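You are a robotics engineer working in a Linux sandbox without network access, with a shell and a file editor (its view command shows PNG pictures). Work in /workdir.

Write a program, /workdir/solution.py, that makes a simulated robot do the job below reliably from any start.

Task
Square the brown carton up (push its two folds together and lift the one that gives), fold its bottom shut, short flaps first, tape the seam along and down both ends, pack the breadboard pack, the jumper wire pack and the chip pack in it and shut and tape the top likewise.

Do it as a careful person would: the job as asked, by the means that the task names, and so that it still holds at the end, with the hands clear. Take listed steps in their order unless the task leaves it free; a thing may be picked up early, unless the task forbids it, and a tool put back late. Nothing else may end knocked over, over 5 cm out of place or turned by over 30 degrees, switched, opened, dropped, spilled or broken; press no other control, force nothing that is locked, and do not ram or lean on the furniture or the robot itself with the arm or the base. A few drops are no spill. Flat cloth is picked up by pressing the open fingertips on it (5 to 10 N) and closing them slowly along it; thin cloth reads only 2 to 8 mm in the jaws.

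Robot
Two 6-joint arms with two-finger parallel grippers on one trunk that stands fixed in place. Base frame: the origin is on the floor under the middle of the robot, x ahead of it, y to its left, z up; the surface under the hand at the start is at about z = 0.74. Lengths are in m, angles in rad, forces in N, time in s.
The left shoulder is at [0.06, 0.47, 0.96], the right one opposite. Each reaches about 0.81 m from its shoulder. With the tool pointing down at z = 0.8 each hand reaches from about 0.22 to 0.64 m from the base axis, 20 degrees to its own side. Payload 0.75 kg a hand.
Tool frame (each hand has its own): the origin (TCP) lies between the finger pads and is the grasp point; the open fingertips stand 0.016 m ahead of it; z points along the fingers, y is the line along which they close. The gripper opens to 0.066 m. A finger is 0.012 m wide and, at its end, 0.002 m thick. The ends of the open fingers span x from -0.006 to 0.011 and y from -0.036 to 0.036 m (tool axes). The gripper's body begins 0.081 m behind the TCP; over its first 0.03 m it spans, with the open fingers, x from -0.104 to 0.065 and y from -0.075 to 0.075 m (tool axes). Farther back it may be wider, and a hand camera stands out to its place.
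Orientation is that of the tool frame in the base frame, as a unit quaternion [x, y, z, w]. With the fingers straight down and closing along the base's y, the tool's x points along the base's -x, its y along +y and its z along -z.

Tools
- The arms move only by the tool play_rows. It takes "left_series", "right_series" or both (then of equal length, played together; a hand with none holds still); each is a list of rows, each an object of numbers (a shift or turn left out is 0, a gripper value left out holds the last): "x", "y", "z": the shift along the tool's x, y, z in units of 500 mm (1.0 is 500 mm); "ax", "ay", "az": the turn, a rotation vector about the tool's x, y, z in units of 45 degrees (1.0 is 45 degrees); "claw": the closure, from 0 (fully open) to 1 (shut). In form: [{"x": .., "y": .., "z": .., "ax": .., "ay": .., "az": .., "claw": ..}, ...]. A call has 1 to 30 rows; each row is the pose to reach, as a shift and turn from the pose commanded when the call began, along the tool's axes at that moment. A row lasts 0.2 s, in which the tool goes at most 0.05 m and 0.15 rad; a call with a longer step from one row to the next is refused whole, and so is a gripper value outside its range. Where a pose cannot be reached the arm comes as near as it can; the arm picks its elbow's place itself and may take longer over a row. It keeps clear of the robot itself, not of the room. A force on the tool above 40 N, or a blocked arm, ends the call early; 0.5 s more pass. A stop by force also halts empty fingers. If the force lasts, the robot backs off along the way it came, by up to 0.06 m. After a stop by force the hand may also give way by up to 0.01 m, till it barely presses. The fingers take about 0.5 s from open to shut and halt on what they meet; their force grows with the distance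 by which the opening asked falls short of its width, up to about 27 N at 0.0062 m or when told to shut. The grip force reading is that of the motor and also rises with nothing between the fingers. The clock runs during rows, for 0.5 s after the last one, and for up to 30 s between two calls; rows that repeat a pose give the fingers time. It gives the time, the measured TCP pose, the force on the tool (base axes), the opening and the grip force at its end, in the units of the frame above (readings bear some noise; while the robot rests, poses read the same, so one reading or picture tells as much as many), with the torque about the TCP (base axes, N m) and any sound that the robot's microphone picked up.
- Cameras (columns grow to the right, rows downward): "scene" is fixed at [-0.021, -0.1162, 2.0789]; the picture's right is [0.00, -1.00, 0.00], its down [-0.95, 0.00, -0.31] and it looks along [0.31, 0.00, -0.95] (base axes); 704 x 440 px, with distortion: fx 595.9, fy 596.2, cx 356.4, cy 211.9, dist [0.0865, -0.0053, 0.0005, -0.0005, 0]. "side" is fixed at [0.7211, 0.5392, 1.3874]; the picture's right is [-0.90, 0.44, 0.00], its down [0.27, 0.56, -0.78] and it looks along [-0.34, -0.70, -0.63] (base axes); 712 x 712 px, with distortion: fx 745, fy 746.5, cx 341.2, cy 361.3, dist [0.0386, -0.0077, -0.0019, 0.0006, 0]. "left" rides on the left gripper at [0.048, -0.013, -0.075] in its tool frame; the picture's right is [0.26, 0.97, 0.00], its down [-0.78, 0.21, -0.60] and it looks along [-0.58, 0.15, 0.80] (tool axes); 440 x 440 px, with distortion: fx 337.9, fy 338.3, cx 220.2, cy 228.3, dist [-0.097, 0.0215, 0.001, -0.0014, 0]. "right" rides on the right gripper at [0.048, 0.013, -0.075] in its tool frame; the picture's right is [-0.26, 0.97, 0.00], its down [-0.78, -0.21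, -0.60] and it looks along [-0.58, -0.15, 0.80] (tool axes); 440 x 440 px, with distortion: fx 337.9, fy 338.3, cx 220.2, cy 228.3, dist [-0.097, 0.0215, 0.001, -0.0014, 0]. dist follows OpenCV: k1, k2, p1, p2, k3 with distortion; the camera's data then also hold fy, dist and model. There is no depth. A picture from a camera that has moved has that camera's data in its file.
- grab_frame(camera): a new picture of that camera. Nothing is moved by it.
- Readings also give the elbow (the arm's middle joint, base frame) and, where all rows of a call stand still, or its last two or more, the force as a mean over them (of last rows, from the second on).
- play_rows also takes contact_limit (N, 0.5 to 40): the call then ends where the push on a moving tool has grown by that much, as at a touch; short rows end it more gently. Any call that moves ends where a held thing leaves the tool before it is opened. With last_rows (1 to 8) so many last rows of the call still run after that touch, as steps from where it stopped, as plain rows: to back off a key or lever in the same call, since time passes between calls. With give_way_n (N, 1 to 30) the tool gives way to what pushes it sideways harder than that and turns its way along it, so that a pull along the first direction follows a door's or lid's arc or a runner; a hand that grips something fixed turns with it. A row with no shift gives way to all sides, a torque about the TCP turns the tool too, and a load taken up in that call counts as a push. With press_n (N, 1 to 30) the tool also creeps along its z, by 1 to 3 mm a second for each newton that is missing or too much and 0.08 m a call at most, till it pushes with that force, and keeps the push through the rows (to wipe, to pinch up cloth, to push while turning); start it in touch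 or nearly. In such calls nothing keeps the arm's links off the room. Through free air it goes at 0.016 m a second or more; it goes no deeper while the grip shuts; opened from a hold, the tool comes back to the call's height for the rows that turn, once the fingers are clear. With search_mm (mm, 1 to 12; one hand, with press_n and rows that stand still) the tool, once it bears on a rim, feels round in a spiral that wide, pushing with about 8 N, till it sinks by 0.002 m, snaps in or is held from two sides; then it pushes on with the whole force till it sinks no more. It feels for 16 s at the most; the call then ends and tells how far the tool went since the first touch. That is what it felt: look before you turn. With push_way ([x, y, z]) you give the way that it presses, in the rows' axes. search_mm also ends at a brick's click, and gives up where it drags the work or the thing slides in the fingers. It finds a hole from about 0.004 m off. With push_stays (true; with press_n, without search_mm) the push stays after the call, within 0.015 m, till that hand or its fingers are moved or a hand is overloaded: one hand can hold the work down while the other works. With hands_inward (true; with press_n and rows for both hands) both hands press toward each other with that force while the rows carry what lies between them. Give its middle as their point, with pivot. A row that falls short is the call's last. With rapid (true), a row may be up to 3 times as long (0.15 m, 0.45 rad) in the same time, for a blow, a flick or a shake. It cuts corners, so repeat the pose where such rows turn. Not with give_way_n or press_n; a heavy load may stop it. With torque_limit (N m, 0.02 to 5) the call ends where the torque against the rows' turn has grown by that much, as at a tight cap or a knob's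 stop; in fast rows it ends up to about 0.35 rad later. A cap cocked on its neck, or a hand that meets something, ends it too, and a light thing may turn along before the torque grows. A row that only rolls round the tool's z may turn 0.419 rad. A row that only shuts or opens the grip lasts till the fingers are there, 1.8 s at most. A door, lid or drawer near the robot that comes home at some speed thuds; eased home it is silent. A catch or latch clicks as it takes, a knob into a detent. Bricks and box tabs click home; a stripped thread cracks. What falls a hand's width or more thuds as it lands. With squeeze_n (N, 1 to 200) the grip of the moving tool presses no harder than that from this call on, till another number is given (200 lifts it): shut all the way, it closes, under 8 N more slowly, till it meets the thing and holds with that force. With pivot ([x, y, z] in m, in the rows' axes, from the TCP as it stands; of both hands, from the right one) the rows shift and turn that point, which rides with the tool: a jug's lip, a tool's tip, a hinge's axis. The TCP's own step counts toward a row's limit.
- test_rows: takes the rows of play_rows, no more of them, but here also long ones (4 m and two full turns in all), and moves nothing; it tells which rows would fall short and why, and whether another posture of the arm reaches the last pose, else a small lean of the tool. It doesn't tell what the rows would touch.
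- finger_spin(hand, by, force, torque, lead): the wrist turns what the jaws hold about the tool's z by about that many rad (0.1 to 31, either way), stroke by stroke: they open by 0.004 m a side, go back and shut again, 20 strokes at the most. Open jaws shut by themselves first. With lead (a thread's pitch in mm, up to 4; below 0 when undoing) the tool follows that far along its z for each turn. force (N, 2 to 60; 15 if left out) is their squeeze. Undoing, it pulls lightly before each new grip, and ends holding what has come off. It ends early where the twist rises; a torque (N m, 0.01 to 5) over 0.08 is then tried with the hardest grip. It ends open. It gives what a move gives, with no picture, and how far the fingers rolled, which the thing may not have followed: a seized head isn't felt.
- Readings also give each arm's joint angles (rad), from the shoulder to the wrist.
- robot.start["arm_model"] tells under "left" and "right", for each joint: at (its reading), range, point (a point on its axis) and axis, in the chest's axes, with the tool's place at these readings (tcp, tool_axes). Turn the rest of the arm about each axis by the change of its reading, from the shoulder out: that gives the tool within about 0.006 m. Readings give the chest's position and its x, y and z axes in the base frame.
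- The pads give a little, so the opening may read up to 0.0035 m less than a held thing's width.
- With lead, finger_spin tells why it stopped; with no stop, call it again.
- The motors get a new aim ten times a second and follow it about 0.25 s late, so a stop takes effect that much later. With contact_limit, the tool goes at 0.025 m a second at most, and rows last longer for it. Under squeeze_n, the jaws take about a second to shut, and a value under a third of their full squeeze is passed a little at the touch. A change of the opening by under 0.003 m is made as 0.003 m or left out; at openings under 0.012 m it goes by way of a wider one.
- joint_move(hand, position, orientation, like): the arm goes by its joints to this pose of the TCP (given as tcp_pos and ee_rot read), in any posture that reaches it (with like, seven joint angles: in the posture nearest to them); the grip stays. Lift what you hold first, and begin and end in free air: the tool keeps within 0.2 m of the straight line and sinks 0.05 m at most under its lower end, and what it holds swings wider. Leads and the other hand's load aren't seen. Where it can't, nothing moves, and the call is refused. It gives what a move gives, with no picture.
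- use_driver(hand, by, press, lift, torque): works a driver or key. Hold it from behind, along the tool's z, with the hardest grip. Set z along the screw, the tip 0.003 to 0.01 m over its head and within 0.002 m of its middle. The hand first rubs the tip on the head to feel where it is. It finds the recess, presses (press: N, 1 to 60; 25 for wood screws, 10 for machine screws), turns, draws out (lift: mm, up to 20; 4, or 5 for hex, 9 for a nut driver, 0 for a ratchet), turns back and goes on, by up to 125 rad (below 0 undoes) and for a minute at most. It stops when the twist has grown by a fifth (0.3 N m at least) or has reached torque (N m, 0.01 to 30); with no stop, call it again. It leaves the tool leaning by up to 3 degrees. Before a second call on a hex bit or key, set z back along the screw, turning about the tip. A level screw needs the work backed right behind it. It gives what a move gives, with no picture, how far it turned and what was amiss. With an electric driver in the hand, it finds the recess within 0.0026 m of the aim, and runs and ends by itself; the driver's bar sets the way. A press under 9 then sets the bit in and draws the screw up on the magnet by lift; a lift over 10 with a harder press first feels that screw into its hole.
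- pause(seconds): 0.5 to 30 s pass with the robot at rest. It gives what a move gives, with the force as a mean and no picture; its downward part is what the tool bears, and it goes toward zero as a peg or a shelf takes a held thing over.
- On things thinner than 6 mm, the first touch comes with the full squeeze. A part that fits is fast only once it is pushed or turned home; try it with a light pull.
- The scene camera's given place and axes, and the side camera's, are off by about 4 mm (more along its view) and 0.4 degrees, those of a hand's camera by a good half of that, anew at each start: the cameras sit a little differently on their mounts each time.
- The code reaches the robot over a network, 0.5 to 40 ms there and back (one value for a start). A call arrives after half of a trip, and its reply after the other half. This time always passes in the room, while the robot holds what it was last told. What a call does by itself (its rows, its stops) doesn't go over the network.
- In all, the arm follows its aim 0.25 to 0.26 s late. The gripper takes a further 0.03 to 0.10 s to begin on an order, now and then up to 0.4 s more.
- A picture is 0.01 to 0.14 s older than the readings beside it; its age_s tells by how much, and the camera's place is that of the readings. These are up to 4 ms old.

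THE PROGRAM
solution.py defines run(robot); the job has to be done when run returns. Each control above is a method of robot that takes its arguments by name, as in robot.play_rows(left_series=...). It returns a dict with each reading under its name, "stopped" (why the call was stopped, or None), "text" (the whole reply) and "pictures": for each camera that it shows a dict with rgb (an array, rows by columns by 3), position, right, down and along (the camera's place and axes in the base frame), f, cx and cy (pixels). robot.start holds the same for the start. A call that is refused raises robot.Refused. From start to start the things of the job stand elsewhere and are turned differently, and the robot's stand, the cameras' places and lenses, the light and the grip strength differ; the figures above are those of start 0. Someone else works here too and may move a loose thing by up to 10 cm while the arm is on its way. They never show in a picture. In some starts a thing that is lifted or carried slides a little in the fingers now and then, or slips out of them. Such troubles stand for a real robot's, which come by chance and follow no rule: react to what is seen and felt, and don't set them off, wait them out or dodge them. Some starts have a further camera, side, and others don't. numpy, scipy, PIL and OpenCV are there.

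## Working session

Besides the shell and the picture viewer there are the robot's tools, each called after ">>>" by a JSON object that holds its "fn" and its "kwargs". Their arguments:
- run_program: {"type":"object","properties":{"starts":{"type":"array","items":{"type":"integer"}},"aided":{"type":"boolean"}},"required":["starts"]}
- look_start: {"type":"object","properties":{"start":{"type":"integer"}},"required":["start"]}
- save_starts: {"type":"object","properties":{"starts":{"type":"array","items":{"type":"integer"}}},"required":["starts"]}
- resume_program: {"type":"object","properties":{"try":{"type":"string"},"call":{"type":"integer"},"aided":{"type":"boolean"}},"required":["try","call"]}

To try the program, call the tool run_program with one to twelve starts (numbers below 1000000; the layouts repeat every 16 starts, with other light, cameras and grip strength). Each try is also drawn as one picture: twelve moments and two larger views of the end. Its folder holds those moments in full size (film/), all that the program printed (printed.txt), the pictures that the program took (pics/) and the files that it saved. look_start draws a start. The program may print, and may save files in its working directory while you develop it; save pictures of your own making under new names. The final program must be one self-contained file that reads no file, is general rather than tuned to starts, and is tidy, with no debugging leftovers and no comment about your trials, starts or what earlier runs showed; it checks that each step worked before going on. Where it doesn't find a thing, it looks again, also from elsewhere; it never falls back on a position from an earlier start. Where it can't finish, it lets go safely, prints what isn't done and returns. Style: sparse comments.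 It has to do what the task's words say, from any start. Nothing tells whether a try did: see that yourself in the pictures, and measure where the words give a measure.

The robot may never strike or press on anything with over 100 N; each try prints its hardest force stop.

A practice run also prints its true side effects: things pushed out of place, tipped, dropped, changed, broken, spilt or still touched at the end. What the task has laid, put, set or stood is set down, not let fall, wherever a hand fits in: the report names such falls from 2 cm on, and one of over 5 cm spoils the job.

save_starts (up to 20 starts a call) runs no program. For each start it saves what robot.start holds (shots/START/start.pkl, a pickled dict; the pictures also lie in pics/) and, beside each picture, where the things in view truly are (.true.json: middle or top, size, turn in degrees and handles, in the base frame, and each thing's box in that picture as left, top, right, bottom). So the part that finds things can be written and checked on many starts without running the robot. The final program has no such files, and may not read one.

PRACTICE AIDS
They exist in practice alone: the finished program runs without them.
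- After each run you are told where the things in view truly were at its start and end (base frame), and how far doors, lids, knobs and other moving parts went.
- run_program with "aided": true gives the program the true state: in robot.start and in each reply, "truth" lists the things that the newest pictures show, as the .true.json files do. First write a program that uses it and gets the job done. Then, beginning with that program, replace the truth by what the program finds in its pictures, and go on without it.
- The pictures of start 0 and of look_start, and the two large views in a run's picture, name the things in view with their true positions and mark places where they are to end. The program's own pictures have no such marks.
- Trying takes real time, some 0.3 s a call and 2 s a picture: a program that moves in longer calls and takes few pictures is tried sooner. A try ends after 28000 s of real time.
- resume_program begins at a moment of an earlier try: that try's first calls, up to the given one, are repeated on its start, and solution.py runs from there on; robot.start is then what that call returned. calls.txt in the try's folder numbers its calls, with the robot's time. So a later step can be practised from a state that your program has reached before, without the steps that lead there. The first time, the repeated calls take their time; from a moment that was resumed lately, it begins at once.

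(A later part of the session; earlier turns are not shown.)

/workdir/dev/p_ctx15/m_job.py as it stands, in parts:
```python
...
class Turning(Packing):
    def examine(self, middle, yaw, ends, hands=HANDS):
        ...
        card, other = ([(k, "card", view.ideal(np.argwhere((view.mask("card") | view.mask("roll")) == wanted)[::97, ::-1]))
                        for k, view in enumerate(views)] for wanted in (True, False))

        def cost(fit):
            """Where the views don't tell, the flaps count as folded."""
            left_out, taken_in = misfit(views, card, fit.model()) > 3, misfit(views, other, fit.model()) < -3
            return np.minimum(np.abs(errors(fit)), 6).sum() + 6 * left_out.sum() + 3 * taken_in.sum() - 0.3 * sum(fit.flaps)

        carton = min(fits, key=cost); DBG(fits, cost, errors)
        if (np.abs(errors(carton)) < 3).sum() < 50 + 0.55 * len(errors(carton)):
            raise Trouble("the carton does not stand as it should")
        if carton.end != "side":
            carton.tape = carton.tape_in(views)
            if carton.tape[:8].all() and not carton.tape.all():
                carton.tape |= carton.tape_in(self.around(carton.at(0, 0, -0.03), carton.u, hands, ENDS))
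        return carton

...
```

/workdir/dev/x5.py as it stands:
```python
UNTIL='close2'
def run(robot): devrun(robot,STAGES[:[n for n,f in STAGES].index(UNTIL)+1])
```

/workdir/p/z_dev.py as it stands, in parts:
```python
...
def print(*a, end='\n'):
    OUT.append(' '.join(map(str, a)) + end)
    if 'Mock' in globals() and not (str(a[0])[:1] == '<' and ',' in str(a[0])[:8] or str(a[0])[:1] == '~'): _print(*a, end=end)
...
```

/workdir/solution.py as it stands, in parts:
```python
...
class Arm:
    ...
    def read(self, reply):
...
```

```bash
cd /workdir && cat p/n_flaps.py p/o_tape.py
```

```text
# Folding the flaps

class Folding(Turning):
    def fold_short(self, box):
        """Crease both short flaps far in, so that they stay down."""
        at = lambda h, r, angle: box.at(SIDE[h] * (LONG / 2 - r * sin(angle)), 0, r * cos(angle) - 0.005)
        for a in self.arm.values():
            a.use(V(0, 0, 0.012))
        self.swing({h: (at(h, 0.06, -35) + UP * 0.08, box.W @ leaning(h, 25), 1) for h in HANDS})
        self.unmoved(box)
        self.steer({h: (at(h, 0.06, -25),) for h in HANDS})
        self.steer({h: (at(h, 0.055, -10),) for h in HANDS})
        for angle in range(10, 141, 20):
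            k = np.clip((angle - 50) / 70, 0, 1)
            self.steer({h: (at(h, 0.052 - 0.017 * k, angle - 4), box.W @ leaning(h, 25 - 5 * k)) for h in HANDS}, step=0.01)
            if angle < 90 and (self.right.push - self.left.push) @ box.u > 32:
                raise Trouble("the short flaps are jammed")
        self.go({h: (a.at + UP * 0.12 + SIDE[h] * box.u * 0.02, box.W @ leaning(h, 25)) for h, a in self.arm.items()})
        self.rest()

    @staticmethod
    def flap_grip(h, box, angle, back=0.0, out=0.0):
        """The right hand's pose at the right end of the far long flap, or the left's at the left end of the near one."""
        u, v = -SIDE[h] * box.u, -SIDE[h] * box.v
        along, normal = UP * cos(angle) - v * sin(angle), v * cos(angle) + UP * sin(angle)
        tilt = 75 if h == "left" else 60
        R = frame(u * sin(tilt) - along * cos(tilt), -SIDE[h] * normal)
        return box.c + v * (SHORT + BOARD) / 2 - u * 0.077 + along * 0.051 + normal * out - R[:, 2] * back, R

    def pinch_flap(self, h, box, angle):
        self.arm[h].use(np.zeros(3))
        self.swing({h: (*self.flap_grip(h, box, angle, 0.07), 0)}, bend=-SIDE[h])
        if h == "right":
            self.unmoved(box)
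        self.steer({h: self.flap_grip(h, box, angle)})
        self.steer({h: (None, None, 1)}, hold=4)
        if not 0.001 < self.arm[h].width < 0.006:
            raise Trouble("the flap is not in the fingers")

    def draw(self, found, box, angle):
        """With the far long flap in its fingers, the right hand draws the carton to `box`."""
        way = [found.toward(box, part) for part in (0.25, 0.5, 0.75, 1)]
        self.go({"right": [(p + UP * 0.002, R) for p, R in (self.flap_grip("right", step, angle) for step in way)]}, 0.01)
        self.steer({"right": self.flap_grip("right", box, angle)})
        return box

    def pass_short(self, box):
        """The left hand keeps the short flaps down till the far long flap has come over them."""
        L, u, W = self.left, box.u, box.W
        L.use(V(0, -0.0345, 0.015))
        self.swing({"left": (box.at(0.073, 0, 0.13), W @ leaning("left", 32), 0)})
        self.steer({"left": [(box.at(0.003, 0, 0.076),), (box.at(-0.047, 0.015, 0.061),)], "right": ()})
        self.steer({"left": [(box.at(-0.047, 0.015, -0.003), W @ leaning("left", 25)), (box.at(-0.047, -0.004, -0.005),)]}, step=0.008)
        for angle in (20, 40):
            self.steer({"right": self.flap_grip("right", box, angle)}, step=0.012)
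        self.go({"left": [(L.at + UP * 0.06 + u * 0.01, W @ leaning("left", 32)), (L.at + UP * 0.13 + u * 0.1,)]}, 0.015)

    def crease_near(self, box, leaning_in):
        """With the far flap in the right hand, the left creases the near one so that it stays leaning in."""
        self.pinch_flap("left", box, leaning_in)
        for angle in (25, 50, 72):
            self.steer({"left": self.flap_grip("left", box, angle)}, step=0.012)
        self.creased.add("near")
        self.go({"left": self.flap_grip("left", box, 42)}, 0.02)
        self.go({"left": (None, None, 0.5)}, hold=3)
        self.go({"left": self.flap_grip("left", box, 42, 0.08)}, 0.02)

    def fold_long(self, box, goal):
        """The right hand folds the far long flap and the left the near one.
        The carton is drawn to `goal`, where the left hand goes on holding both."""
        L, found = self.left, dict(zip(("far", "near"), np.clip(box.flaps[::2], 0, 30)))
        self.creased &= {flap for flap, angle in found.items() if angle > 18}
        self.pinch_flap("right", box, 44 if "far" in self.creased else found["far"])
        if "far" not in self.creased:
            box = self.draw(box, Box(box.end, *FOLD_AT), 0)
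            self.pass_short(box)
        self.steer({"right": [self.flap_grip("right", box, angle) for angle in (54, 70)]}, step=0.012)
        self.creased.add("far")
        if "near" not in self.creased:
            box = self.draw(box, Box(box.end, *NEAR_AT), 62)
            self.crease_near(box, found["near"])
        box = self.draw(box, goal, 70)
        near = lambda angle: box.at(0.04, 0.037 * sin(angle) - SHORT / 2 - BOARD * cos(angle), 0.001 + 0.037 * cos(angle) + BOARD * sin(angle))
        L.use(V(0.011, -0.0335, 0.016))
        self.swing({"left": (near(34) + UP * 0.06, box.W @ leaning("left", 42) @ Rz(90), 0)})
        self.steer({"left": (near(34) + UP * 0.01,)})
        for angle in (50, 72):
            self.steer({"left": (near(angle),)}, brace={"left": -UP * (angle - 40) / 3}, step=0.008)
        self.go({"right": (*self.flap_grip("right", box, 70, 0, 0.004), 0.7)}, hold=3)
        self.go({"right": self.flap_grip("right", box, 70, 0.08, 0.006)}, 0.015)
        self.hold_down(near(90))
        self.rest(["right"])

    def hold_down(self, *pose):
        self.steer({"left": pose}, {"left": -UP * 16}, step=0.008, by_force=False)
        self.settle(["left"], 0.003, {"left": -UP * 22})


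# Handling the tape gun

GUN_TOOL = Ry(-38) @ DOWN
ROLLER = NOSE + V(0.0843, 0.027, -0.026)
GUN_WEIGHT, GUN_HIGH = UP * 4.5, (V(0.38, -0.42, 1.06), Rz(20) @ GUN_TOOL)
GUN_AT, GUN_TURN_AT = Gun(0.46, -0.46, 10), Gun(0.45, -0.45, 25)


def off_ground(points, room):
    return (points[:, 2] > np.where(points[:, 0] < 0.195, PLATFORM, TABLE) + room).all()


class GunHandling(Folding):
    gun_home, gun_taken = None, False

    def close_look(self, x, y, z):
        for q in self.vantages("right", V(np.clip(x, 0.3, 0.55), max(y, -0.5), z), (0.3, 0.26))[:1]:
            self.peer("right", q)
        return self.look("right")

    def find_gun(self):
        """The gun, or None unless two views agree on how it rests."""
        with suppress(Unseen):
            gun = self.search("tape gun", self.spot_gun, ["right"])
            closer, agree = gun.refitted([self.close_look(*gun.c - gun.W[:, 0] * 0.04)], 0.005)
            if agree > (60 if gun.apart(closer)[0] < 0.006 else 150):
                return closer
            self.rest(["right"])

    def followed(self, poses, bend):
        """As many of the poses as the right hand can pass through, clear of the wall, the platform and the carton."""
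        R, last = self.right, None
        for k, (p, axes) in enumerate(poses):
            q, points = R.posture(p, axes, bend), p + HAND_POINTS @ axes.T
            body = points[HAND_POINTS[:, 2] < -0.05]
            easy = R.margin(q) > 0.06 and q[2] > 0.5 and abs(q[3]) < 2.2 and abs(q[4]) > 0.22 and (not k or np.abs(q - last).max() < 0.8)
            clear = p[0] > (0.25 if p[2] < 0.9 else 0.2) and body[:, 1].min() > self.table_edge - 0.015 and off_ground(body, 0.01)
            if not (easy and clear) or self.carton.holds(points, 0.01).any():
                return poses[:k]
            last = q
        return poses

    def over_gun(self, gun, height):
        """The hand pitches up as far as needed to keep the wrist from going straight."""
        p, R = gun.grip()
        for pitch in np.arange(0, 1 + 400 * height):
            q = self.right.posture(p + UP * height, R @ Ry(-pitch))
            if q is None or q[4] > 0.35:
                break
        return p + UP * height, R @ Ry(-pitch)

    def can_take(self, gun):
        return len(self.followed([self.over_gun(gun, height) for height in (0.045, 0.03, 0.012, 0)], -1)) == 4

    def gun_spot(self):
        return self.gun_home if self.gun_home and self.can_take(self.gun_home) else GUN_AT

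    def shut_on_gun(self, gun):
        self.go({"right": (None, None, 1)}, hold=5)
        if not 0.018 < self.right.width < 0.036:
            raise Trouble("the fingers missed the tape gun")
        self.gun_home = self.gun_home or gun

    def lay_out_gun(self, goal, good):
        """However the gun has come to rest, work it toward the goal till it lies as is good."""
        for _ in range(9):
            gun = self.find_gun() or self.find_gun()
            if gun is None:
                self.nudge_gun()
            elif gun.tilt == 180 and gun.near(GUN_TURN_AT):
                self.turn_gun(gun)
            elif gun.tilt:
                self.move_gun(gun, GUN_TURN_AT)
            elif good(gun):
                return gun
            else:
                self.move_gun(gun, goal)
        raise Trouble("the tape gun does not lie as it should")

    def take_gun(self):
        gun = self.lay_out_gun(self.gun_spot(), self.can_take)
        self.swing({"right": GUN_HIGH})
        self.swing({"right": (*self.over_gun(gun, 0.045), 0)}, bend=-1)
        again, agree = gun.refitted([self.look(), self.look("right")])
        if agree < 30 or gun.apart(again)[0] > 0.006:
            raise Trouble("the tape gun has been moved")
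        self.steer({"right": self.over_gun(gun, 0.012)})
        self.steer({"right": self.over_gun(gun, 0)}, step=0.006)
        self.settle(["right"], 0.001)
        self.shut_on_gun(gun)
        self.gun_taken, self.gun_width, self.roller = True, self.right.width, ROLLER
        self.steer({"right": self.over_gun(gun, 0.045)}, brace={"right": GUN_WEIGHT})
        self.swing({"right": GUN_HIGH})

    def holds_gun(self):
        self.gun_taken &= self.right.width > 0.004
        return self.gun_taken

    def return_gun(self):
        R, spot = self.right, self.gun_spot()
        R.use(np.zeros(3))
        self.swing({"right": GUN_HIGH})
        self.swing({"right": self.over_gun(spot, 0.045)}, bend=-1)
        for height in (0.035, 0.025, 0.016, 0.008, 0.001):
            self.steer({"right": self.over_gun(spot, height)}, brace={"right": GUN_WEIGHT})
            if R.push[2] < -8:
                break
        R.relax()
        self.gun_taken = False
        self.go({"right": (None, None, 0)}, hold=3)
        self.go({"right": self.over_gun(spot, 0.055)})
        self.rest(["right"])

    def move_gun(self, gun, goal):
        """Draw the gun toward the goal, as far as one grasp allows. One that stands on edge is tipped over on the way."""
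        if abs(gun.apart(goal)[1]) > 60:
            goal = GUN_AT
        ways, on_edge = [], gun.tilt % 180 == 90
        leans = product((0, 15, -15), (-gun.tilt / 2, gun.tilt / 2)) if on_edge else [(lean, lean) for lean in (0, 15, -15, 30, -30)]
        for (first, last), pitch, spin, bend in product(leans, (-10, 10, -38, -55), (0, 180), (1, -1)):
            poses = [gun.toward(goal, part).grip(0.105, pitch, first + (last - first) * part ** 3, spin) for part in np.linspace(0, 1, 13)]
            p, R = poses[0]
            ways.append((self.followed([(p + UP * 0.04 - R[:, 2] * 0.04, R), (p + UP * 0.04, R)] + poses, bend), bend))
        poses, bend = max(ways, key=lambda way: len(way[0]))
        if len(poses) < 5:
            return self.nudge_gun()
        self.swing({"right": (*poses[0], 0.25)}, bend=bend)
        for pose in poses[1:3]:
            self.steer({"right": pose}, step=0.01)
        self.shut_on_gun(gun)
        self.go({"right": [(p + UP * (0.002 + 0.01 * on_edge), R) for p, R in poses[3:]]}, 0.012)
        self.steer({"right": ()})
        self.go({"right": (None, None, 0.25)}, hold=3)
        self.go({"right": (self.right.at + UP * 0.04,)}, 0.015)
        self.rest(["right"])

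    def turn_gun(self, gun):
        """Lift the gun by its tail till it hangs, spin it round, and lay it down nose first."""
        (tail, R), ahead = gun.grip(0.165, 0, 0, 180), gun.W[:, 0]
        arc = lambda angle: tail + 0.28 * (UP * sin(angle) + ahead * (1 - cos(angle)))
        self.swing({"right": (tail + UP * 0.05, R, 0.25)})
        self.steer({"right": (tail + UP * 0.012,)})
        self.steer({"right": (tail,)}, step=0.006)
        self.shut_on_gun(gun)
        self.go({"right": [(arc(20),), (arc(40),), (arc(55),), (arc(55) + UP * 0.08,)]}, 0.015)
        self.swing({"right": (self.right.at, gun.W @ DOWN)})
        self.go({"right": (None, gun.W @ Ry(-45) @ DOWN)})
        self.go({"right": [(arc(angle), gun.W @ Ry(-0.8 * angle) @ DOWN) for angle in (55, 40, 20, 2)]}, 0.015)
        self.go({"right": (None, None, 0.25)}, hold=3)
        self.go({"right": (tail + UP * 0.08,)})
        self.rest(["right"])

    def nudge_gun(self):
        """Feel along the line of sight for the gun's roll, press on it and draw it aside, so that it falls flat."""
        self.rest(["right"])
        found = self.search("tape gun", self.spot_roll, ["right"])
        roll, ray, handle = self.spot_roll(self.close_look(*found[0])) or found
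        toward, across = capped((GUN_AT.c - roll) * (1, 1, 0) / 0.1, 1), np.cross(UP, handle)
        aside = unit(toward + across * np.copysign(1, across @ toward))
        line = [roll + UP * 0.03 + ray * (z - roll[2] - 0.03) / ray[2] for z in np.arange(1.04, 0.765, -0.02)]
        passed = lambda R, way: self.followed([(p - R[:, 2] * 0.016, R) for p in way], 1)
        turns = product((0, -15, -30, -45, 15), (-10, -30, 10), (0, 90, -90, 45, -45))
        R = max((Rx(lean) @ Ry(pitch) @ DOWN @ Rz(spin) for lean, pitch, spin in turns), key=lambda R: len(passed(R, line)))
        last = len(passed(R, line)) - 1
        if last < 4:
            raise Trouble("the tape gun is out of reach")
        first = 6 * (last > 8)
        self.right.use(V(0, 0, 0.016))
        self.swing({"right": (line[0], R, 1)})
        self.steer({"right": (line[first],)})
        self.feel(["right"], ray, 4.0, np.linalg.norm(line[last] - line[first]), 0.005)
        way = [self.right.pos + aside * 0.02 * k for k in range(5)]
        for p in way[:len(passed(R, way))]:
            self.steer({"right": (p,)}, {"right": -UP * 8}, step=0.008, by_force=False)
        self.right.relax()
        self.go({"right": (V(*self.right.at[:2], 1.04),)})
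        self.rest(["right"])


# Taping

WALL, TAPE_AT = ENDS + ROLLER_RADIUS, V(0.34, -0.135, 38)


class Taping(GunHandling):
    def pried(self):
        """How far the gun has forced the jaws apart, from 0 to 1."""
        return np.clip((self.right.width - self.gun_width) / 0.002, 0, 1)

    def roller_pose(self, box, u, z, lean):
        """The gun over the seam, leaning back by `lean` or as far as there is room; z counts from the shut flaps.
        The aim makes up for how it swerves under load, and for its turn in the jaws when it pries them apart.
        Further strips run a little beside the first."""
        R, way = self.right, np.sign(ENDS - u)
        held = rv(self.pried() * V(0.07 * way, 0.07, -0.13 * way)) @ GUN_TOOL
        R.use(held.T @ self.roller)
        swerve = {"bottom": 0.002, "top": 0.005}[box.end] * (1 + (u > 0.08) * (1 - z / 0.06)) + (0, 0.007, -0.005)[self.strips % 3]
        at, axes = box.at(u, swerve, z + 0.002), box.W @ np.column_stack([-UP, -Y, -X]) @ Rz(lean) @ held
        q, points = R.posture(at - axes @ R.tip, axes, -1), at + (HAND_POINTS - R.tip) @ axes.T
        if lean > 50 and not (R.margin(q) > 0.1 and q[2] > 0.55 and off_ground(points, 0.012)):
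            return self.roller_pose(box, u, z, lean - 2)
        return at, axes

    def roll(self, box, u, z, lean, ahead=0.0, down=0.0, step=0.008):
        """Move the roller, pressing with these forces, or less if the jaws give."""
        press = (box.u * ahead - UP * down) * (1 - 0.4 * self.pried())
        self.steer({"right": self.roller_pose(box, u, z, lean)}, brace={"right": GUN_WEIGHT + press}, step=step)
        if not self.holds_gun():
            raise Trouble("the tape gun has slipped out")

    def run_wall(self, box, side, lean, heights):
        """Roll along an end wall. The aim follows the wall as it is felt, which keeps the push even."""
        R, u = self.right, WALL + 0.004
        for z in heights:
            self.roll(box, side * u, z, lean, -side * 5.5)
            u = np.clip(side * (R.pos - box.c) @ box.u, WALL - 0.008, WALL + 0.008)
            R.at = R.at + box.u * ((R.pos - R.at) @ box.u)

    def lift_off(self, way):
        """The left hand rises clear of the flaps before it goes its way, or it would drag the carton along."""
        self.left.relax()
        self.go({"left": (self.left.at + UP * 0.013,)}, 0.005)
        self.go({"left": (self.left.at + way,)}, 0.015)

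    def hold_aside(self, box):
        """The left hand leaves the seam and holds the carton by the far flap."""
        L = self.left
        self.lift_off(UP * 0.016 + box.u * 0.06)
        L.use(V(0.011, 0, 0.016))
        spot = box.at(0.05, 0.05, 0.005)
        self.swing({"left": (spot + UP * 0.03, box.W @ Rz(-65) @ leaning("left", 45) @ Rz(90), 1)})
        self.steer({"left": (spot + UP * 0.006,)})
        self.steer({"left": (spot,)}, {"left": -UP * 16}, by_force=False)

    def find_roller(self):
        """The gun may have slid in the fingers. A little is made up for."""
        R, view = self.right, self.look()
        axes = R.axes @ GUN_TOOL.T
        placed = lambda points, pitch, slide: R.tcp - axes[:, 0] * 0.05 + (points + V(0.1343 + slide, 0.027, -0.026)) @ (axes @ Ry(pitch)).T
        fits = [fitted([view], lambda *pose: {"roll": placed(GUN_TAPE, *pose)}, (pitch, 0), (8, 0.008), 0.03) for pitch in range(0, 60, 12)]
        (pitch, slide), agree = max(fits, key=lambda fit: fit[1])
        if agree < 50:
            return
        if abs(pitch) > 7 or abs(slide) > 0.015:
            raise Trouble("the tape gun has slid in the fingers")
        shift = (placed(NOSE, pitch, slide) - R.tcp) @ axes - ROLLER
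        self.roller = ROLLER + shift - capped(shift, 0.004)

    def start_strip(self, box):
        """Fetch the gun and run the tape up the right end. The gun points at the wall, so that it can't pry the jaws."""
        self.take_gun()
        self.swing({"right": self.roller_pose(box, -WALL - 0.04, 0.07, -45)})
        self.find_roller()
        self.roll(box, -WALL - 0.025, -0.047, -52, step=0.02)
        self.roll(box, -WALL - 0.008, -0.047, -52)
        self.run_wall(box, -1, -52, (-0.047, -0.046, -0.034, -0.02, -0.006))
        return True

    def end_strip(self, box):
        """Run the tape along the seam and down the left end, cut it, and put the gun back."""
        self.roll(box, -WALL, 0.024, -28)
        self.bend_over("right", *self.roller_pose(box, 0.004 - ENDS, 0.026, 20), -1)
        self.roll(box, 0.014 - ENDS, 0.022, 19)
        self.roll(box, 0.014 - ENDS, ROLLER_RADIUS, 18, 1, 6)
        if self.right.push[2] > -1.5:
            raise Trouble("the roller has missed the flaps")
        self.roll(box, -0.045, ROLLER_RADIUS, 14, 1, 7)
        self.hold_aside(box)
        self.roll(box, 0.03, ROLLER_RADIUS, 12, 1, 7)
        self.roll(box, ENDS - 0.008, ROLLER_RADIUS, 14, 1, 7)
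        self.roll(box, WALL + 0.004, 0.016, 50, 1)
        self.roll(box, WALL + 0.01, 0, 82)
        self.roll(box, WALL + 0.008, -0.009, 82)
        self.run_wall(box, 1, 82, (-0.009, -0.01, -0.021, -0.034, -0.047))
        self.roll(box, WALL + 0.014, -0.038, 66)
        for z, lean, step in ((-0.02, 54, 0.006), (0.02, 36, 0.009), (0.07, 15, 0.012)):
            self.roll(box, WALL + 0.028, z, lean, step=step)
        self.roll(box, -0.04, 0.1, 15, step=0.025)
        self.strips += 1
        self.return_gun()
        self.lift_off(UP * 0.035 + box.u * 0.09 + box.v * 0.07)
        self.rest(["left"])
```

```bash
cd /workdir && cat p/q_job.py
```

```text
# The job

class Job(Taping):
    def retreat(self, hands=HANDS):
        """Draw the hands back from the work, and lay down what they still carry."""
        loaded = {h: holds() for h, holds in (("right", self.holds_gun), ("left", self.holds_pack)) if h in hands}
        for h in loaded:
            a = self.arm[h]
            a.relax()
            a.R = a.axes
            with suppress(Trouble):
                if not loaded[h] and 0.001 < a.width < 0.06:
                    self.go({h: (None, None, max(0.0, 0.6 - a.width / 0.066))}, hold=3)
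                self.go({h: (a.at + 0.045 * (UP if a.R[2, 2] < -0.77 else -a.R[:, 2]),)}, 0.012)
                while a.at[2] < 1.0:
                    self.go({h: (a.at + UP * 0.05,)}, 0.02)
        for h in reversed(loaded):
            a, pose = self.arm[h], GUN_HIGH if h == "right" and loaded[h] else (REST[h], DOWN)
            a.use(np.zeros(3))
            try:
                self.travel(h, a.posture(*pose))
            except self.robot.Refused:
                self.swing({h: pose})
                self.travel(h, a.posture(*pose))
        if loaded.get("left"):
            self.lay_aside()
        if loaded.get("right"):
            self.return_gun()
        self.carried = None
        self.rest(hands)

    def attempt(self, act, *arguments, hands=HANDS):
        try:
            return act(*arguments)
        except (Trouble, self.robot.Refused) as trouble:
            print(f"Trying again: {trouble}.")
        for _ in range(3):
            with suppress(Trouble, self.robot.Refused):
                return self.retreat(hands)
        raise Trouble("the hands could not be drawn back")

    def until(self, act, done, ends, failure, tries=4):
        """Act on the carton till a look at it shows that done. ends: which way up it may be afterwards."""
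        for _ in range(tries):
            self.attempt(act, self.carton)
            self.carton = self.attempt(self.find_carton, ends) or self.find_carton(ends)
            if done(self.carton):
                return
        raise Trouble(failure)

    def prepare(self):
        for h in HANDS:
            self.travel(h, posture(h, REST[h], DOWN))
        self.calibrate()
        self.table_edge = min(-0.62, np.percentile(GRID[self.look().plan("table", TABLE)][:, 1], 0.2))

    def clear_table(self):
        """Set the packs aside on the bench, as the carton needs the table."""
        self.spots = dict(zip(reversed(PACKS), self.bench_spots()))
        self.rest()
        self.things = {name: self.search(name, partial(self.spot_pack, name), ["left"]) for name in PACKS}
        for _ in range(14):
            waiting = [pack for pack in self.things.values() if pack.ground < BENCH - 0.01]
            if not waiting:
                return self.rest()
            name = min(waiting, key=lambda pack: (self.way_aside(pack) is None, np.linalg.norm(pack.middle - SHOULDER["left"]))).name
            self.attempt(self.set_aside, name)
            self.things[name] = self.find_pack(name)
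        raise Trouble("the packs could not be set aside")

    def square_up(self):
        self.carton = None
        self.until(lambda tube: self.square(), lambda tube: tube.shear > 65, ["side"], "the carton does not open", 5)

    def stand_up(self):
        self.until(self.stand, lambda carton: carton.end == "bottom", ["side", "bottom"], "the carton does not stand up")

    def fold(self):
        def fold_short(box):
            self.shift(box.c[0], np.clip(box.c[1], -0.09, 0.02), 0)
            self.fold_short(self.carton)

        self.until(fold_short, lambda box: min(box.flaps[1::2]) > 50, [self.carton.end], "the short flaps do not stay down")

    def seal(self, box):
        """Shut the long flaps, unless tape holds them already, and lay one strip."""
        goal = Box(box.end, *TAPE_AT)
        if box.tape[:8].sum() > (min(box.flaps[::2]) < 70):
            if np.linalg.norm(box.c - goal.c) > 0.02 or abs(box.yaw - goal.yaw) > 4:
                return self.slide(box, goal)
            self.hold_aside(box)
        else:
            self.fold_long(box, goal)
            self.carton = box = self.examine(goal.c[:2], goal.yaw, [box.end], ["right"])
            if min(box.flaps[::2]) < 70:
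                raise Trouble("the long flaps are not held shut")
        holding = self.left.at, self.left.R
        for _ in range(5):
            if self.attempt(self.start_strip, box, hands=["right"]):
                return self.end_strip(box)
            self.hold_down(*holding)
        raise Trouble("the strip could not be begun")

    def close(self):
        self.gun_home, self.creased, self.strips = None, set(), 0
        taped = lambda box: box.tape.all() or self.strips > 2 and np.delete(box.tape, (10, 13)).all()
        self.until(self.seal, taped, [self.carton.end], "the tape does not cover the seam and both ends", 7)
        if not self.carton.tape.all():
            print(f"The {self.carton.end} tape runs only 4 cm down an end.")
        for _ in range(3):
            if self.attempt(self.lay_out_gun, self.gun_home, self.gun_home.near):
                return self.rest()
        raise Trouble("the tape gun is not back in its place")

    def shift(self, x, y, yaw):
        end = self.carton.end
        there = lambda box: abs(box.c[1] - y) < 0.02 and abs(box.yaw - yaw) < 7
        if not there(self.carton):
            self.until(lambda box: self.slide(box, Box(end, x, y, yaw)), there, [end], "the carton does not slide")

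    def turn_over(self):
        def flip(box):
            self.shift(*TURN_AT, 0)
            self.flip(self.carton)

        self.until(flip, lambda box: box.end == "top", ["top", "bottom"], "the carton does not turn over")

    def load(self):
        self.shift(*LOAD_AT)
        floor = TABLE + 2 * BOARD
        self.things["carton"] = Pack("carton", self.carton.c, self.carton.yaw, V(SHORT + 0.01, LONG + 0.01, 2 * HIGH))
        for name in PACKS:
            self.until(lambda box: self.stow(name, box, floor), lambda box: self.packed(name, box), ["top"], f"the {name} is not in the carton", 6)
            floor += self.things.pop(name).size[2]


STEPS = (("find the carton", Job.prepare), ("clear the table", Job.clear_table), ("square the carton up", Job.square_up),
         ("stand it bottom up", Job.stand_up), ("fold the short bottom flaps", Job.fold), ("shut and tape the bottom", Job.close),
         ("turn it over", Job.turn_over), ("pack the three packs", Job.load), ("fold the short top flaps", Job.fold),
         ("shut and tape the top", Job.close))


def run(robot):
    job = Job(robot)
    for k, (_, step) in enumerate(STEPS):
        try:
            step(job)
        except Exception as trouble:
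            with suppress(Trouble, robot.Refused):
                job.retreat()
            print(f"Stopped: {trouble}. Not done: {', '.join(what for what, _ in STEPS[k:])}.")
            return
    print("The carton is packed, shut and taped at both ends.")
```

```bash
cd /workdir && cp -r p dev/p_ctx16 && sed -i 's/; DBG(fits, cost, errors)//' p/m_job.py && cat > final.sh <<'E'
#!/bin/sh
cat /workdir/p/[a-q]*.py > /workdir/solution.py
python3 -m py_compile /workdir/solution.py && wc -l /workdir/solution.py
E
chmod +x final.sh && ./final.sh && python3 - <<'E'
import ast,re,collections
src=open('/workdir/solution.py').read()
t=ast.parse(src)
names=[]
for n in ast.walk(t):
    if isinstance(n,(ast.FunctionDef,ast.ClassDef)): names.append(n.name)
for n in t.body:
    if isinstance(n,ast.Assign):
        for x in ast.walk(n.targets[0]):
            if isinstance(x,ast.Name): names.append(x.id)
    if isinstance(n,(ast.Import,ast.ImportFrom)):
        names+= [a.asname or a.name for a in n.names]
for nm in sorted(set(names)):
    if len(re.findall(r'\b'+nm+r'\b',src))<2: print('unused',nm)
for f in ast.walk(t):
    if isinstance(f,ast.FunctionDef):
        st=collections.Counter(); ld=collections.Counter()
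        for x in ast.walk(f):
            if isinstance(x,ast.Name): (st if isinstance(x.ctx,ast.Store) else ld)[x.id]+=1
        for a in f.args.args: st[a.arg]+=1
        print(*[f'{f.name}:{k}\n' for k in st if not ld[k] and k not in('_','self')],end='')
attrs=collections.Counter((x.attr,type(x.ctx).__name__) for x in ast.walk(t) if isinstance(x,ast.Attribute))
print([a for (a,c) in attrs if c=='Store' and not attrs[(a,'Load')]])
print(max(map(len,src.splitlines())), sum(len(l)>140 for l in src.splitlines()), sum(len(l)>130 for l in src.splitlines()))
E
cat p/z_dev.py | head -120
```

```text
1867 /workdir/solution.py
unused at_height
flip:box
[]
167 4 17
import pickle as _pk, base64 as _b64, zlib as _z
np.set_printoptions(precision=4, suppress=True, linewidth=150)
LOG = []; MARKS = {}
def ff(v, k=1): return ','.join(f'{x*k:.0f}' for x in v)
class Done(Exception): pass
class Spy:
    def __init__(s, robot, n=0): s.r = robot; s.start = robot.start; s.Refused = robot.Refused; s.n = n; s.truth = robot.start.get('truth', []); s.job = None; s.last = robot.start
    def __getattr__(s, name):
        def call(**kw):
            r = getattr(s.r, name)(**kw); s.n += 1
            if 'truth' in r: s.truth = r['truth']
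            if name == 'grab_frame': LOG.append(('pic', s.n, kw['camera'], {k: v for k, v in s.last.items() if k not in ('pictures', 'text')}, r['pictures'][kw['camera']], r.get('truth')))
            elif name != 'test_rows':
                s.last = r
                LOG.append(('move', {h: s.job.arm[h].cmd for h in HANDS}, {k: v for k, v in r.items() if k != 'pictures'}, s.n, {h: (a.at, a.R, a.tip) for h, a in s.job.arm.items()}))
                s.job.take(r); mark(s.job, str(s.n))
                if r.get('heard'): print(r['heard'].replace('rip', '~').replace(', ', ''), end='')
                if r['stopped']: print(f'STOP@{s.n}', r['stopped'][:70])
                for l in r.get('text', '').split('\n'):
                    if l and not l.startswith(('time_s', 'left_', 'right_', 'left joints', 'right joints', 'heard:', 'chest', 'stops so', 'stopped')): print(f'NOTE@{s.n}', l[:140])
            return r
        return call
def truth(J, cam=None):
    if cam: J.robot.grab_frame(camera=cam if cam != 'side' or 'side' in J.robot.start['pictures'] else 'scene')
    return {t['name'].replace('brown carton ', ''): t for t in J.robot.truth}
def tell(J, tag='', cam=None, hands=(), gun=False):
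    T = truth(J, cam); s = f'<{tag}@{J.robot.n}> '
    for n, t in sorted(T.items()):
        k = ''.join(w[0] for w in n.split())
        if 'now' in t and (k == 'lw' or (k[-1] == 'f' and abs(t['now']) > 1.9) or (k == 'rw' and 'left wall' not in T)): s += f"{k}={t['now']:.0f} "
    for n in ('brown carton', 'red tape gun')[:1 + gun]:
        if n in T: s += f"| {ff(T[n]['centre'], 1000)} y{T[n].get('yaw'):.0f} t{T[n].get('tilt')} "
    for h in hands: a = J.arm[h]; s += f'| {h[0].upper()} {ff(a.pos, 1000)} e {ff(a.pos - a.at, 1000)} P {ff(a.push)} '
    print(s); return T
def gtell(J, box, u, z, lean):
    T = truth(J); g = T.get('red tape gun'); R = J.right; s = f'<{u*1e3:.0f},{z*1e3:.0f},{lean}@{J.robot.n}>'; b = T.get('brown carton')
    if g and g['centre'][2] > 0.78:
        from scipy.optimize import least_squares
        c = V(*g['centre']); hd = V(*g['handles'][0]) - c; R0 = R.axes @ GUN_TOOL.T; y = math.radians(g['yaw'])
        def res(x):
            G = rv(x) @ R0
            return np.r_[(G @ V(-0.0935, -0.0175, 0) - hd) / 0.0005, (math.degrees(math.acos(np.clip(G[2, 2], -1, 1))) - g['tilt']) / 0.4, (G[1, 0] * math.cos(y) - G[0, 0] * math.sin(y)) / 0.01, x / 0.2]
        G = rv(least_squares(res, np.zeros(3)).x) @ R0
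        s += ' ro ' + ff(box.W.T @ (c + G @ V(0.141, -0.05, 0) - box.at(0, 0, 0.002)), 1e3) + ' sl ' + ff(np.degrees(rlog(R0.T @ G)))
    s += f' e {ff(box.W.T @ (R.pos - R.at), 1e3)} P {ff(box.W.T @ R.push)} w{R.width*1e4-200:.0f}'
    if b and truebox(T) is not None: t = truebox(T); s += f' | {ff(box.W.T @ (t[:3] - box.c), 1e3)} {t[3]:.0f}'
    print(s)
def truebox(T):
    t = T.get('brown carton')
    if not t or t['centre'][2] < 0.77: return None
    yaw = wrapped(t['yaw'] + 90); up = t['centre'][2] < 0.83
    sh = T.get('left wall', T.get('right wall', {'now': 88}))['now']
    return np.r_[V(*t['centre']) + Rz(yaw) @ V(0.072 * (-1 if up else 1), -0.07 * cos(sh), 0) + UP * HIGH / 2, yaw]
OUT = []; _print = print
def print(*a, end='\n'):
    OUT.append(' '.join(map(str, a)) + end)
    if 'Mock' in globals() and not (str(a[0])[:1] == '<' and ',' in str(a[0])[:8] or str(a[0])[:1] == '~'): _print(*a, end=end)
def after(name, f):
    old = getattr(Job, name)
    def new(J, *a, **k):
        r = old(J, *a, **k); f(J, r, *a); return r
    setattr(Job, name, new)
def _exam(J, b, *a):
    T = truth(J); t = T.get('brown carton'); tb = truebox(T) if b.end != 'side' else t and V(*t['centre'], t['yaw'] + 90)
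    print(f'[{b.end}]', ff(b.c[:2], 1e3), f'y{b.yaw:.0f} s{b.shear:.0f}', ff(getattr(b, 'flaps', ())), 'T' + ''.join('.#'[int(t)] for t in getattr(b, 'tape', ())), 'err', tb is not None and ff((V(*b.c[:2], b.yaw) - tb[[0, 1, 3]]) * (1e3, 1e3, 1)), end=' '); tell(J)
def _pick(J, r, name, *a):
    t = truth(J).get(name); L = J.left; p = J.things[name]
    print(f'<pick@{J.robot.n}>', name[:4], ff(p.middle, 1e3), int(p.yaw), r and ff(J.carried[1][:2]), r and t and (ff(L.axes.T @ (V(*t['centre']) - L.tcp), 1e3), t['tilt']))
after('examine', _exam); after('pick', _pick); after('pop', lambda J, *a: tell(J, 'pop', hands=HANDS))
after('roll', lambda J, r, *a: gtell(J, *a[:4])); after('drag', lambda J, r, m: print('drag', len(m), J.robot.n))
after('calibrate', lambda J, r: print('cal', *[ff(np.degrees(a.offsets)) for a in J.arm.values()]))
after('find_roller', lambda J, r: print('roller', ff(J.roller - ROLLER, 1e3)))
_retreat = Job.retreat
def retreat(J, *a):
    import sys, traceback; e = sys.exc_info()[1] or sys.last_value
    print(f'!!@{J.robot.n}', str(e)[:70], e and [(f.name, f.lineno) for f in traceback.extract_tb(e.__traceback__)[1:] if f.name not in ('new', 'go', 'steer', 'play')]); _retreat(J, *a)
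Job.retreat = retreat
def _init(e, *a): import sys; Exception.__init__(e, *a); sys.last_value = e
Trouble.__init__ = _init
import sys; sys.last_value = None
def _gun(J, g, *a):
    t = truth(J).get('red tape gun'); e = ''
    if t: e = f"true {ff(t['centre'], 1e3)} y{t['yaw']:.0f} t{t['tilt']} err {g and ff((g.c - g.W @ V(.0367, .0113 * cos(g.tilt), 0) - t['centre'])[:2], 1e3)}"
    print(f'<gun@{J.robot.n}>', g and (ff(g.c[:2], 1e3), f'y{g.yaw:.0f} s{g.tilt}'), e)
after('find_gun', _gun); after('nudge_gun', lambda J, *a: print('nudged', J.robot.n)); after('move_gun', lambda J, *a: print('moved', J.robot.n)); after('turn_gun', lambda J, *a: print('turned', J.robot.n))
STAGES = [(n, (lambda J, f=f: getattr(J, f.__name__)())) for n, (_, f) in zip('cal park square stand short close flip load short2 close2'.split(), STEPS)]
import io as _io
class _P(_pk.Pickler):
    def persistent_id(s, o): return o.__name__ if isinstance(o, type) and globals().get(o.__name__) is o and o.__module__ == Done.__module__ else None
class _U(_pk.Unpickler):
    def persistent_load(s, n): return globals()[n]
def mark(J, name):
    f = _io.BytesIO(); _P(f).dump({k: v for k, v in J.__dict__.items() if k not in ('robot',)} | {'reply': {k: v for k, v in getattr(J, 'reply', {}).items() if k != 'pictures'}})
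    MARKS[name] = (J.robot.n, f.getvalue())
def devrun(robot, stages):
    spy = Spy(robot, RESUME[1] if RESUME else 0)
    if RESUME:
        J = Job.__new__(Job); J.__dict__.update(_U(_io.BytesIO(_z.decompress(_b64.b64decode(RESUME[2])))).load()); J.robot = spy
        names = [s[0] for s in stages]; stages = stages[names.index(RESUME[0]):]
    else: J = Job(spy)
    spy.job = J
    try:
        for name, f in stages:
            print('==', name, spy.n); mark(J, name); f(J)
        mark(J, 'end')
    except Done: print('gave up')
    except Exception as e:
        import traceback; print('EXC', repr(e)[:200], [(f.name, f.lineno) for f in traceback.extract_tb(e.__traceback__)[1:]], 'call', spy.n)
    finally:
        open('dev.txt', 'w').write(''.join(OUT)); 'Mock' in globals() or _print(*[l[:150] for l in ''.join(OUT).splitlines() if '!!' in l or 'EXC' in l or 'NOTE' in l][:8], sep='\n')
        _pk.dump(LOG, open('log.pkl', 'wb')); _pk.dump(MARKS, open('marks.pkl', 'wb'))
def DBG(fits, cost, errors):
    f = sorted(fits, key=cost); print('   ', *[f"{ff(x.flaps) or int(x.shear)}:{cost(x):.0f}" for x in f[:4]], f'n{len(errors(f[0]))} {(np.abs(errors(f[0])) < 3).mean():.2f}')
```

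```bash
cd /workdir && cat dev/all.sh && (timeout 560 sh dev/all.sh 2>&1 | tail -40 | cut -c1-200); ./final.sh
```

```text
cd /workdir; (python3 dev/mock.py ${1:-dev/x5.py} 0,1,2,3,4,5,6,7 > /tmp/o1.txt & python3 dev/mock.py ${1:-dev/x5.py} 8,9,10,11,12,13,14,15 > /tmp/o2.txt; wait); cat /tmp/o1.txt /tmp/o2.txt | sed 's/ long2\?:[lr]box=-\?[0-9]@[0-9]*//g; s/calls.*pics [0-9]*//; s/ clear_table:l\(chip\|brea\|jump\)=-\?[0-9]@[0-9]*//g; s/ tape2\?:hands=1[0-9]@[0-9]*//g; s/(.new., [0-9]*), //g' | cut -c1-400
0 t=766  Not 340,-135 38.0 Not 340,-135 38.0 end_strip:rlean=-48@240 end_strip:rsing=6@240 end_strip:hands=8@250 load2:lbox=-2@374 end_strip2:rlean=-48@512 end_strip2:rsing=6@512 end_strip2:hands=5@52
1 t=774  Not 340,-135 38.0 Not 340,-135 38.0 clear_table:ljump=-60@40 end_strip:rlean=-48@243 end_strip:rsing=6@243 end_strip:hands=8@253 load2:lbox=-2@378 end_strip2:rlean=-48@516 end_strip2:rsing=6@
2 t=760  Not 340,-135 38.0 Not 340,-135 38.0 end_strip:rlean=-48@231 end_strip:rsing=6@231 end_strip:hands=8@241 load2:lbox=-2@366 end_strip2:rlean=-48@503 end_strip2:rsing=6@503 end_strip2:hands=5@51
3 t=766  Not 340,-135 38.0 Not 340,-135 38.0 end_strip:rlean=-48@231 end_strip:rsing=6@231 end_strip:hands=8@241 load2:lbox=-2@365 end_strip2:rlean=-48@503 end_strip2:rsing=6@503 end_strip2:hands=5@51
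4 t=746  Not 340,-135 38.0 Not 340,-135 38.0 end_strip:rlean=-48@231 end_strip:rsing=6@231 end_strip:hands=8@241 flip:rgun=4@326 load2:lbox=-2@369 end_strip2:rlean=-48@504 end_strip2:rsing=6@504 end_s
5 t=757  Not 340,-135 38.0 Not 340,-135 38.0 end_strip:rlean=-48@231 end_strip:rsing=6@231 end_strip:hands=8@241 load2:lbox=-2@369 end_strip2:rlean=-48@504 end_strip2:rsing=6@504 end_strip2:hands=5@51
6 t=769  Not 340,-135 38.0 Not 340,-135 38.0 clear_table:lplatform=-6@44 end_strip:rlean=-48@240 end_strip:rsing=6@240 end_strip:hands=8@250 load2:lbox=-2@376 end_strip2:rlean=-48@513 end_strip2:rsing
7 t=755  Not 340,-135 38.0 Not 340,-135 38.0 end_strip:rlean=-48@231 end_strip:rsing=6@231 end_strip:hands=8@241 load2:lbox=-2@366 end_strip2:rlean=-48@504 end_strip2:rsing=6@504 end_strip2:hands=5@51
8 t=773  Not 340,-135 38.0 Not 340,-135 38.0 end_strip:rlean=-48@249 end_strip:rsing=6@249 end_strip:hands=8@259 load2:lbox=-2@387 end_strip2:rlean=-48@522 end_strip2:rsing=6@522 end_strip2:hands=5@53
9 t=757  Not 340,-135 38.0 Not 340,-135 38.0 end_strip:rlean=-48@231 end_strip:rsing=6@231 end_strip:hands=8@241 load2:lbox=-2@367 end_strip2:rlean=-48@503 end_strip2:rsing=6@503 end_strip2:hands=5@51
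10 t=754  Not 340,-135 38.0 Not 340,-135 38.0 clear_table:lplatform=7@19 end_strip:rlean=-48@231 end_strip:rsing=6@231 end_strip:hands=8@241 load2:lbox=-2@369 end_strip2:rlean=-48@504 end_strip2:rsing
11 t=746  Not 340,-135 38.0 Not 340,-135 38.0 clear_table:lplatform=6@32 square:rgun=-0@70 end_strip:rlean=-48@231 end_strip:rsing=6@231 end_strip:hands=8@241 flip:rgun=3@302 load2:lbox=-2@367 end_str
12 t=761  Not 340,-135 38.0 Not 340,-135 38.0 end_strip:rlean=-48@240 end_strip:rsing=6@240 end_strip:hands=8@250 load2:lbox=-2@378 end_strip2:rlean=-48@513 end_strip2:rsing=6@513 end_strip2:hands=5@5
13 t=825  Not 340,-135 38.0 Not 340,-135 38.0 end_strip:rlean=-48@243 end_strip:rsing=6@243 end_strip:hands=9@253 load2:lbox=-2@390 end_strip2:rlean=-48@540 end_strip2:rsing=6@540 end_strip2:hands=3@5
14 t=748  Not 340,-135 38.0 Not 340,-135 38.0 end_strip:rlean=-48@231 end_strip:rsing=6@231 end_strip:hands=8@241 load2:lbox=-2@366 end_strip2:rlean=-48@503 end_strip2:rsing=6@503 end_strip2:hands=5@5
15 t=846  Not 340,-135 38.0 Not 340,-135 38.0 clear_table:lplatform=8@20 end_strip:rlean=-48@254 end_strip:rsing=6@254 end_strip:hands=9@264 load2:lbox=-2@402 end_strip2:rlean=-48@551 end_strip2:rsing
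1867 /workdir/solution.py
```

```bash
cd /workdir && grep -n "at_height" dev/*.py | head -5; awk 'length>134{print FILENAME":"FNR": "$0}' p/[a-q]*.py
```

```text
p/d_look.py:132:                 (x, y), _ = cv2.minEnclosingCircle(points[np.linalg.norm(points - np.median(points, 0), axis=1) < 0.07].astype(np.float32))
p/d_look.py:156:         for (ground, z, area), (join, gate) in product((("table", TABLE, ON_TABLE), ("bench", BENCH, ON_BENCH)), ((7, 0.03), (1, 0.012))):
p/m_job.py:77:             fits += [kind(*solve(lambda x: errors(kind(*x)), start, doubt, (25, 12, 6, 3, 2, 1, 1))) for kind, start, doubt in guesses]
p/m_job.py:82:             fits = [fit for fit in fits if fit.end == "bottom" and fit.tape_in(views).mean() > 0.5] or [fit for fit in fits if fit.end == "top"]
p/m_job.py:220:         self.go({h: [(c + SIDE[h] * W[:, 1] * ENDS, self.clasp_pose(h, W, roll, tilt)) for c, W, roll, tilt in way] for h in HANDS}, step)
p/m_job.py:227:         self.go({h: [(a.at + SIDE[h] * u * 0.025,), (a.at + SIDE[h] * u * 0.03 + UP * 0.12, rv(np.cross(UP, u) * -0.4 * SIDE[h]) @ a.R)] for h, a in self.arm.items()})
p/n_flaps.py:55:         self.steer({"left": [(box.at(-0.047, 0.015, -0.003), W @ leaning("left", 25)), (box.at(-0.047, -0.004, -0.005),)]}, step=0.008)
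p/n_flaps.py:85:         near = lambda angle: box.at(0.04, 0.037 * sin(angle) - SHORT / 2 - BOARD * cos(angle), 0.001 + 0.037 * cos(angle) + BOARD * sin(angle))
p/o_tape.py:38:             easy = R.margin(q) > 0.06 and q[2] > 0.5 and abs(q[3]) < 2.2 and abs(q[4]) > 0.22 and (not k or np.abs(q - last).max() < 0.8)
p/o_tape.py:123:             poses = [gun.toward(goal, part).grip(0.105, pitch, first + (last - first) * part ** 3, spin) for part in np.linspace(0, 1, 13)]
p/o_tape.py:241:         placed = lambda points, pitch, slide: R.tcp - axes[:, 0] * 0.05 + (points + V(0.1343 + slide, 0.027, -0.026)) @ (axes @ Ry(pitch)).T
p/o_tape.py:242:         fits = [fitted([view], lambda *pose: {"roll": placed(GUN_TAPE, *pose)}, (pitch, 0), (8, 0.008), 0.03) for pitch in range(0, 60, 12)]
p/q_job.py:135:             self.until(lambda box: self.stow(name, box, floor), lambda box: self.packed(name, box), ["top"], f"the {name} is not in the carton", 6)
```

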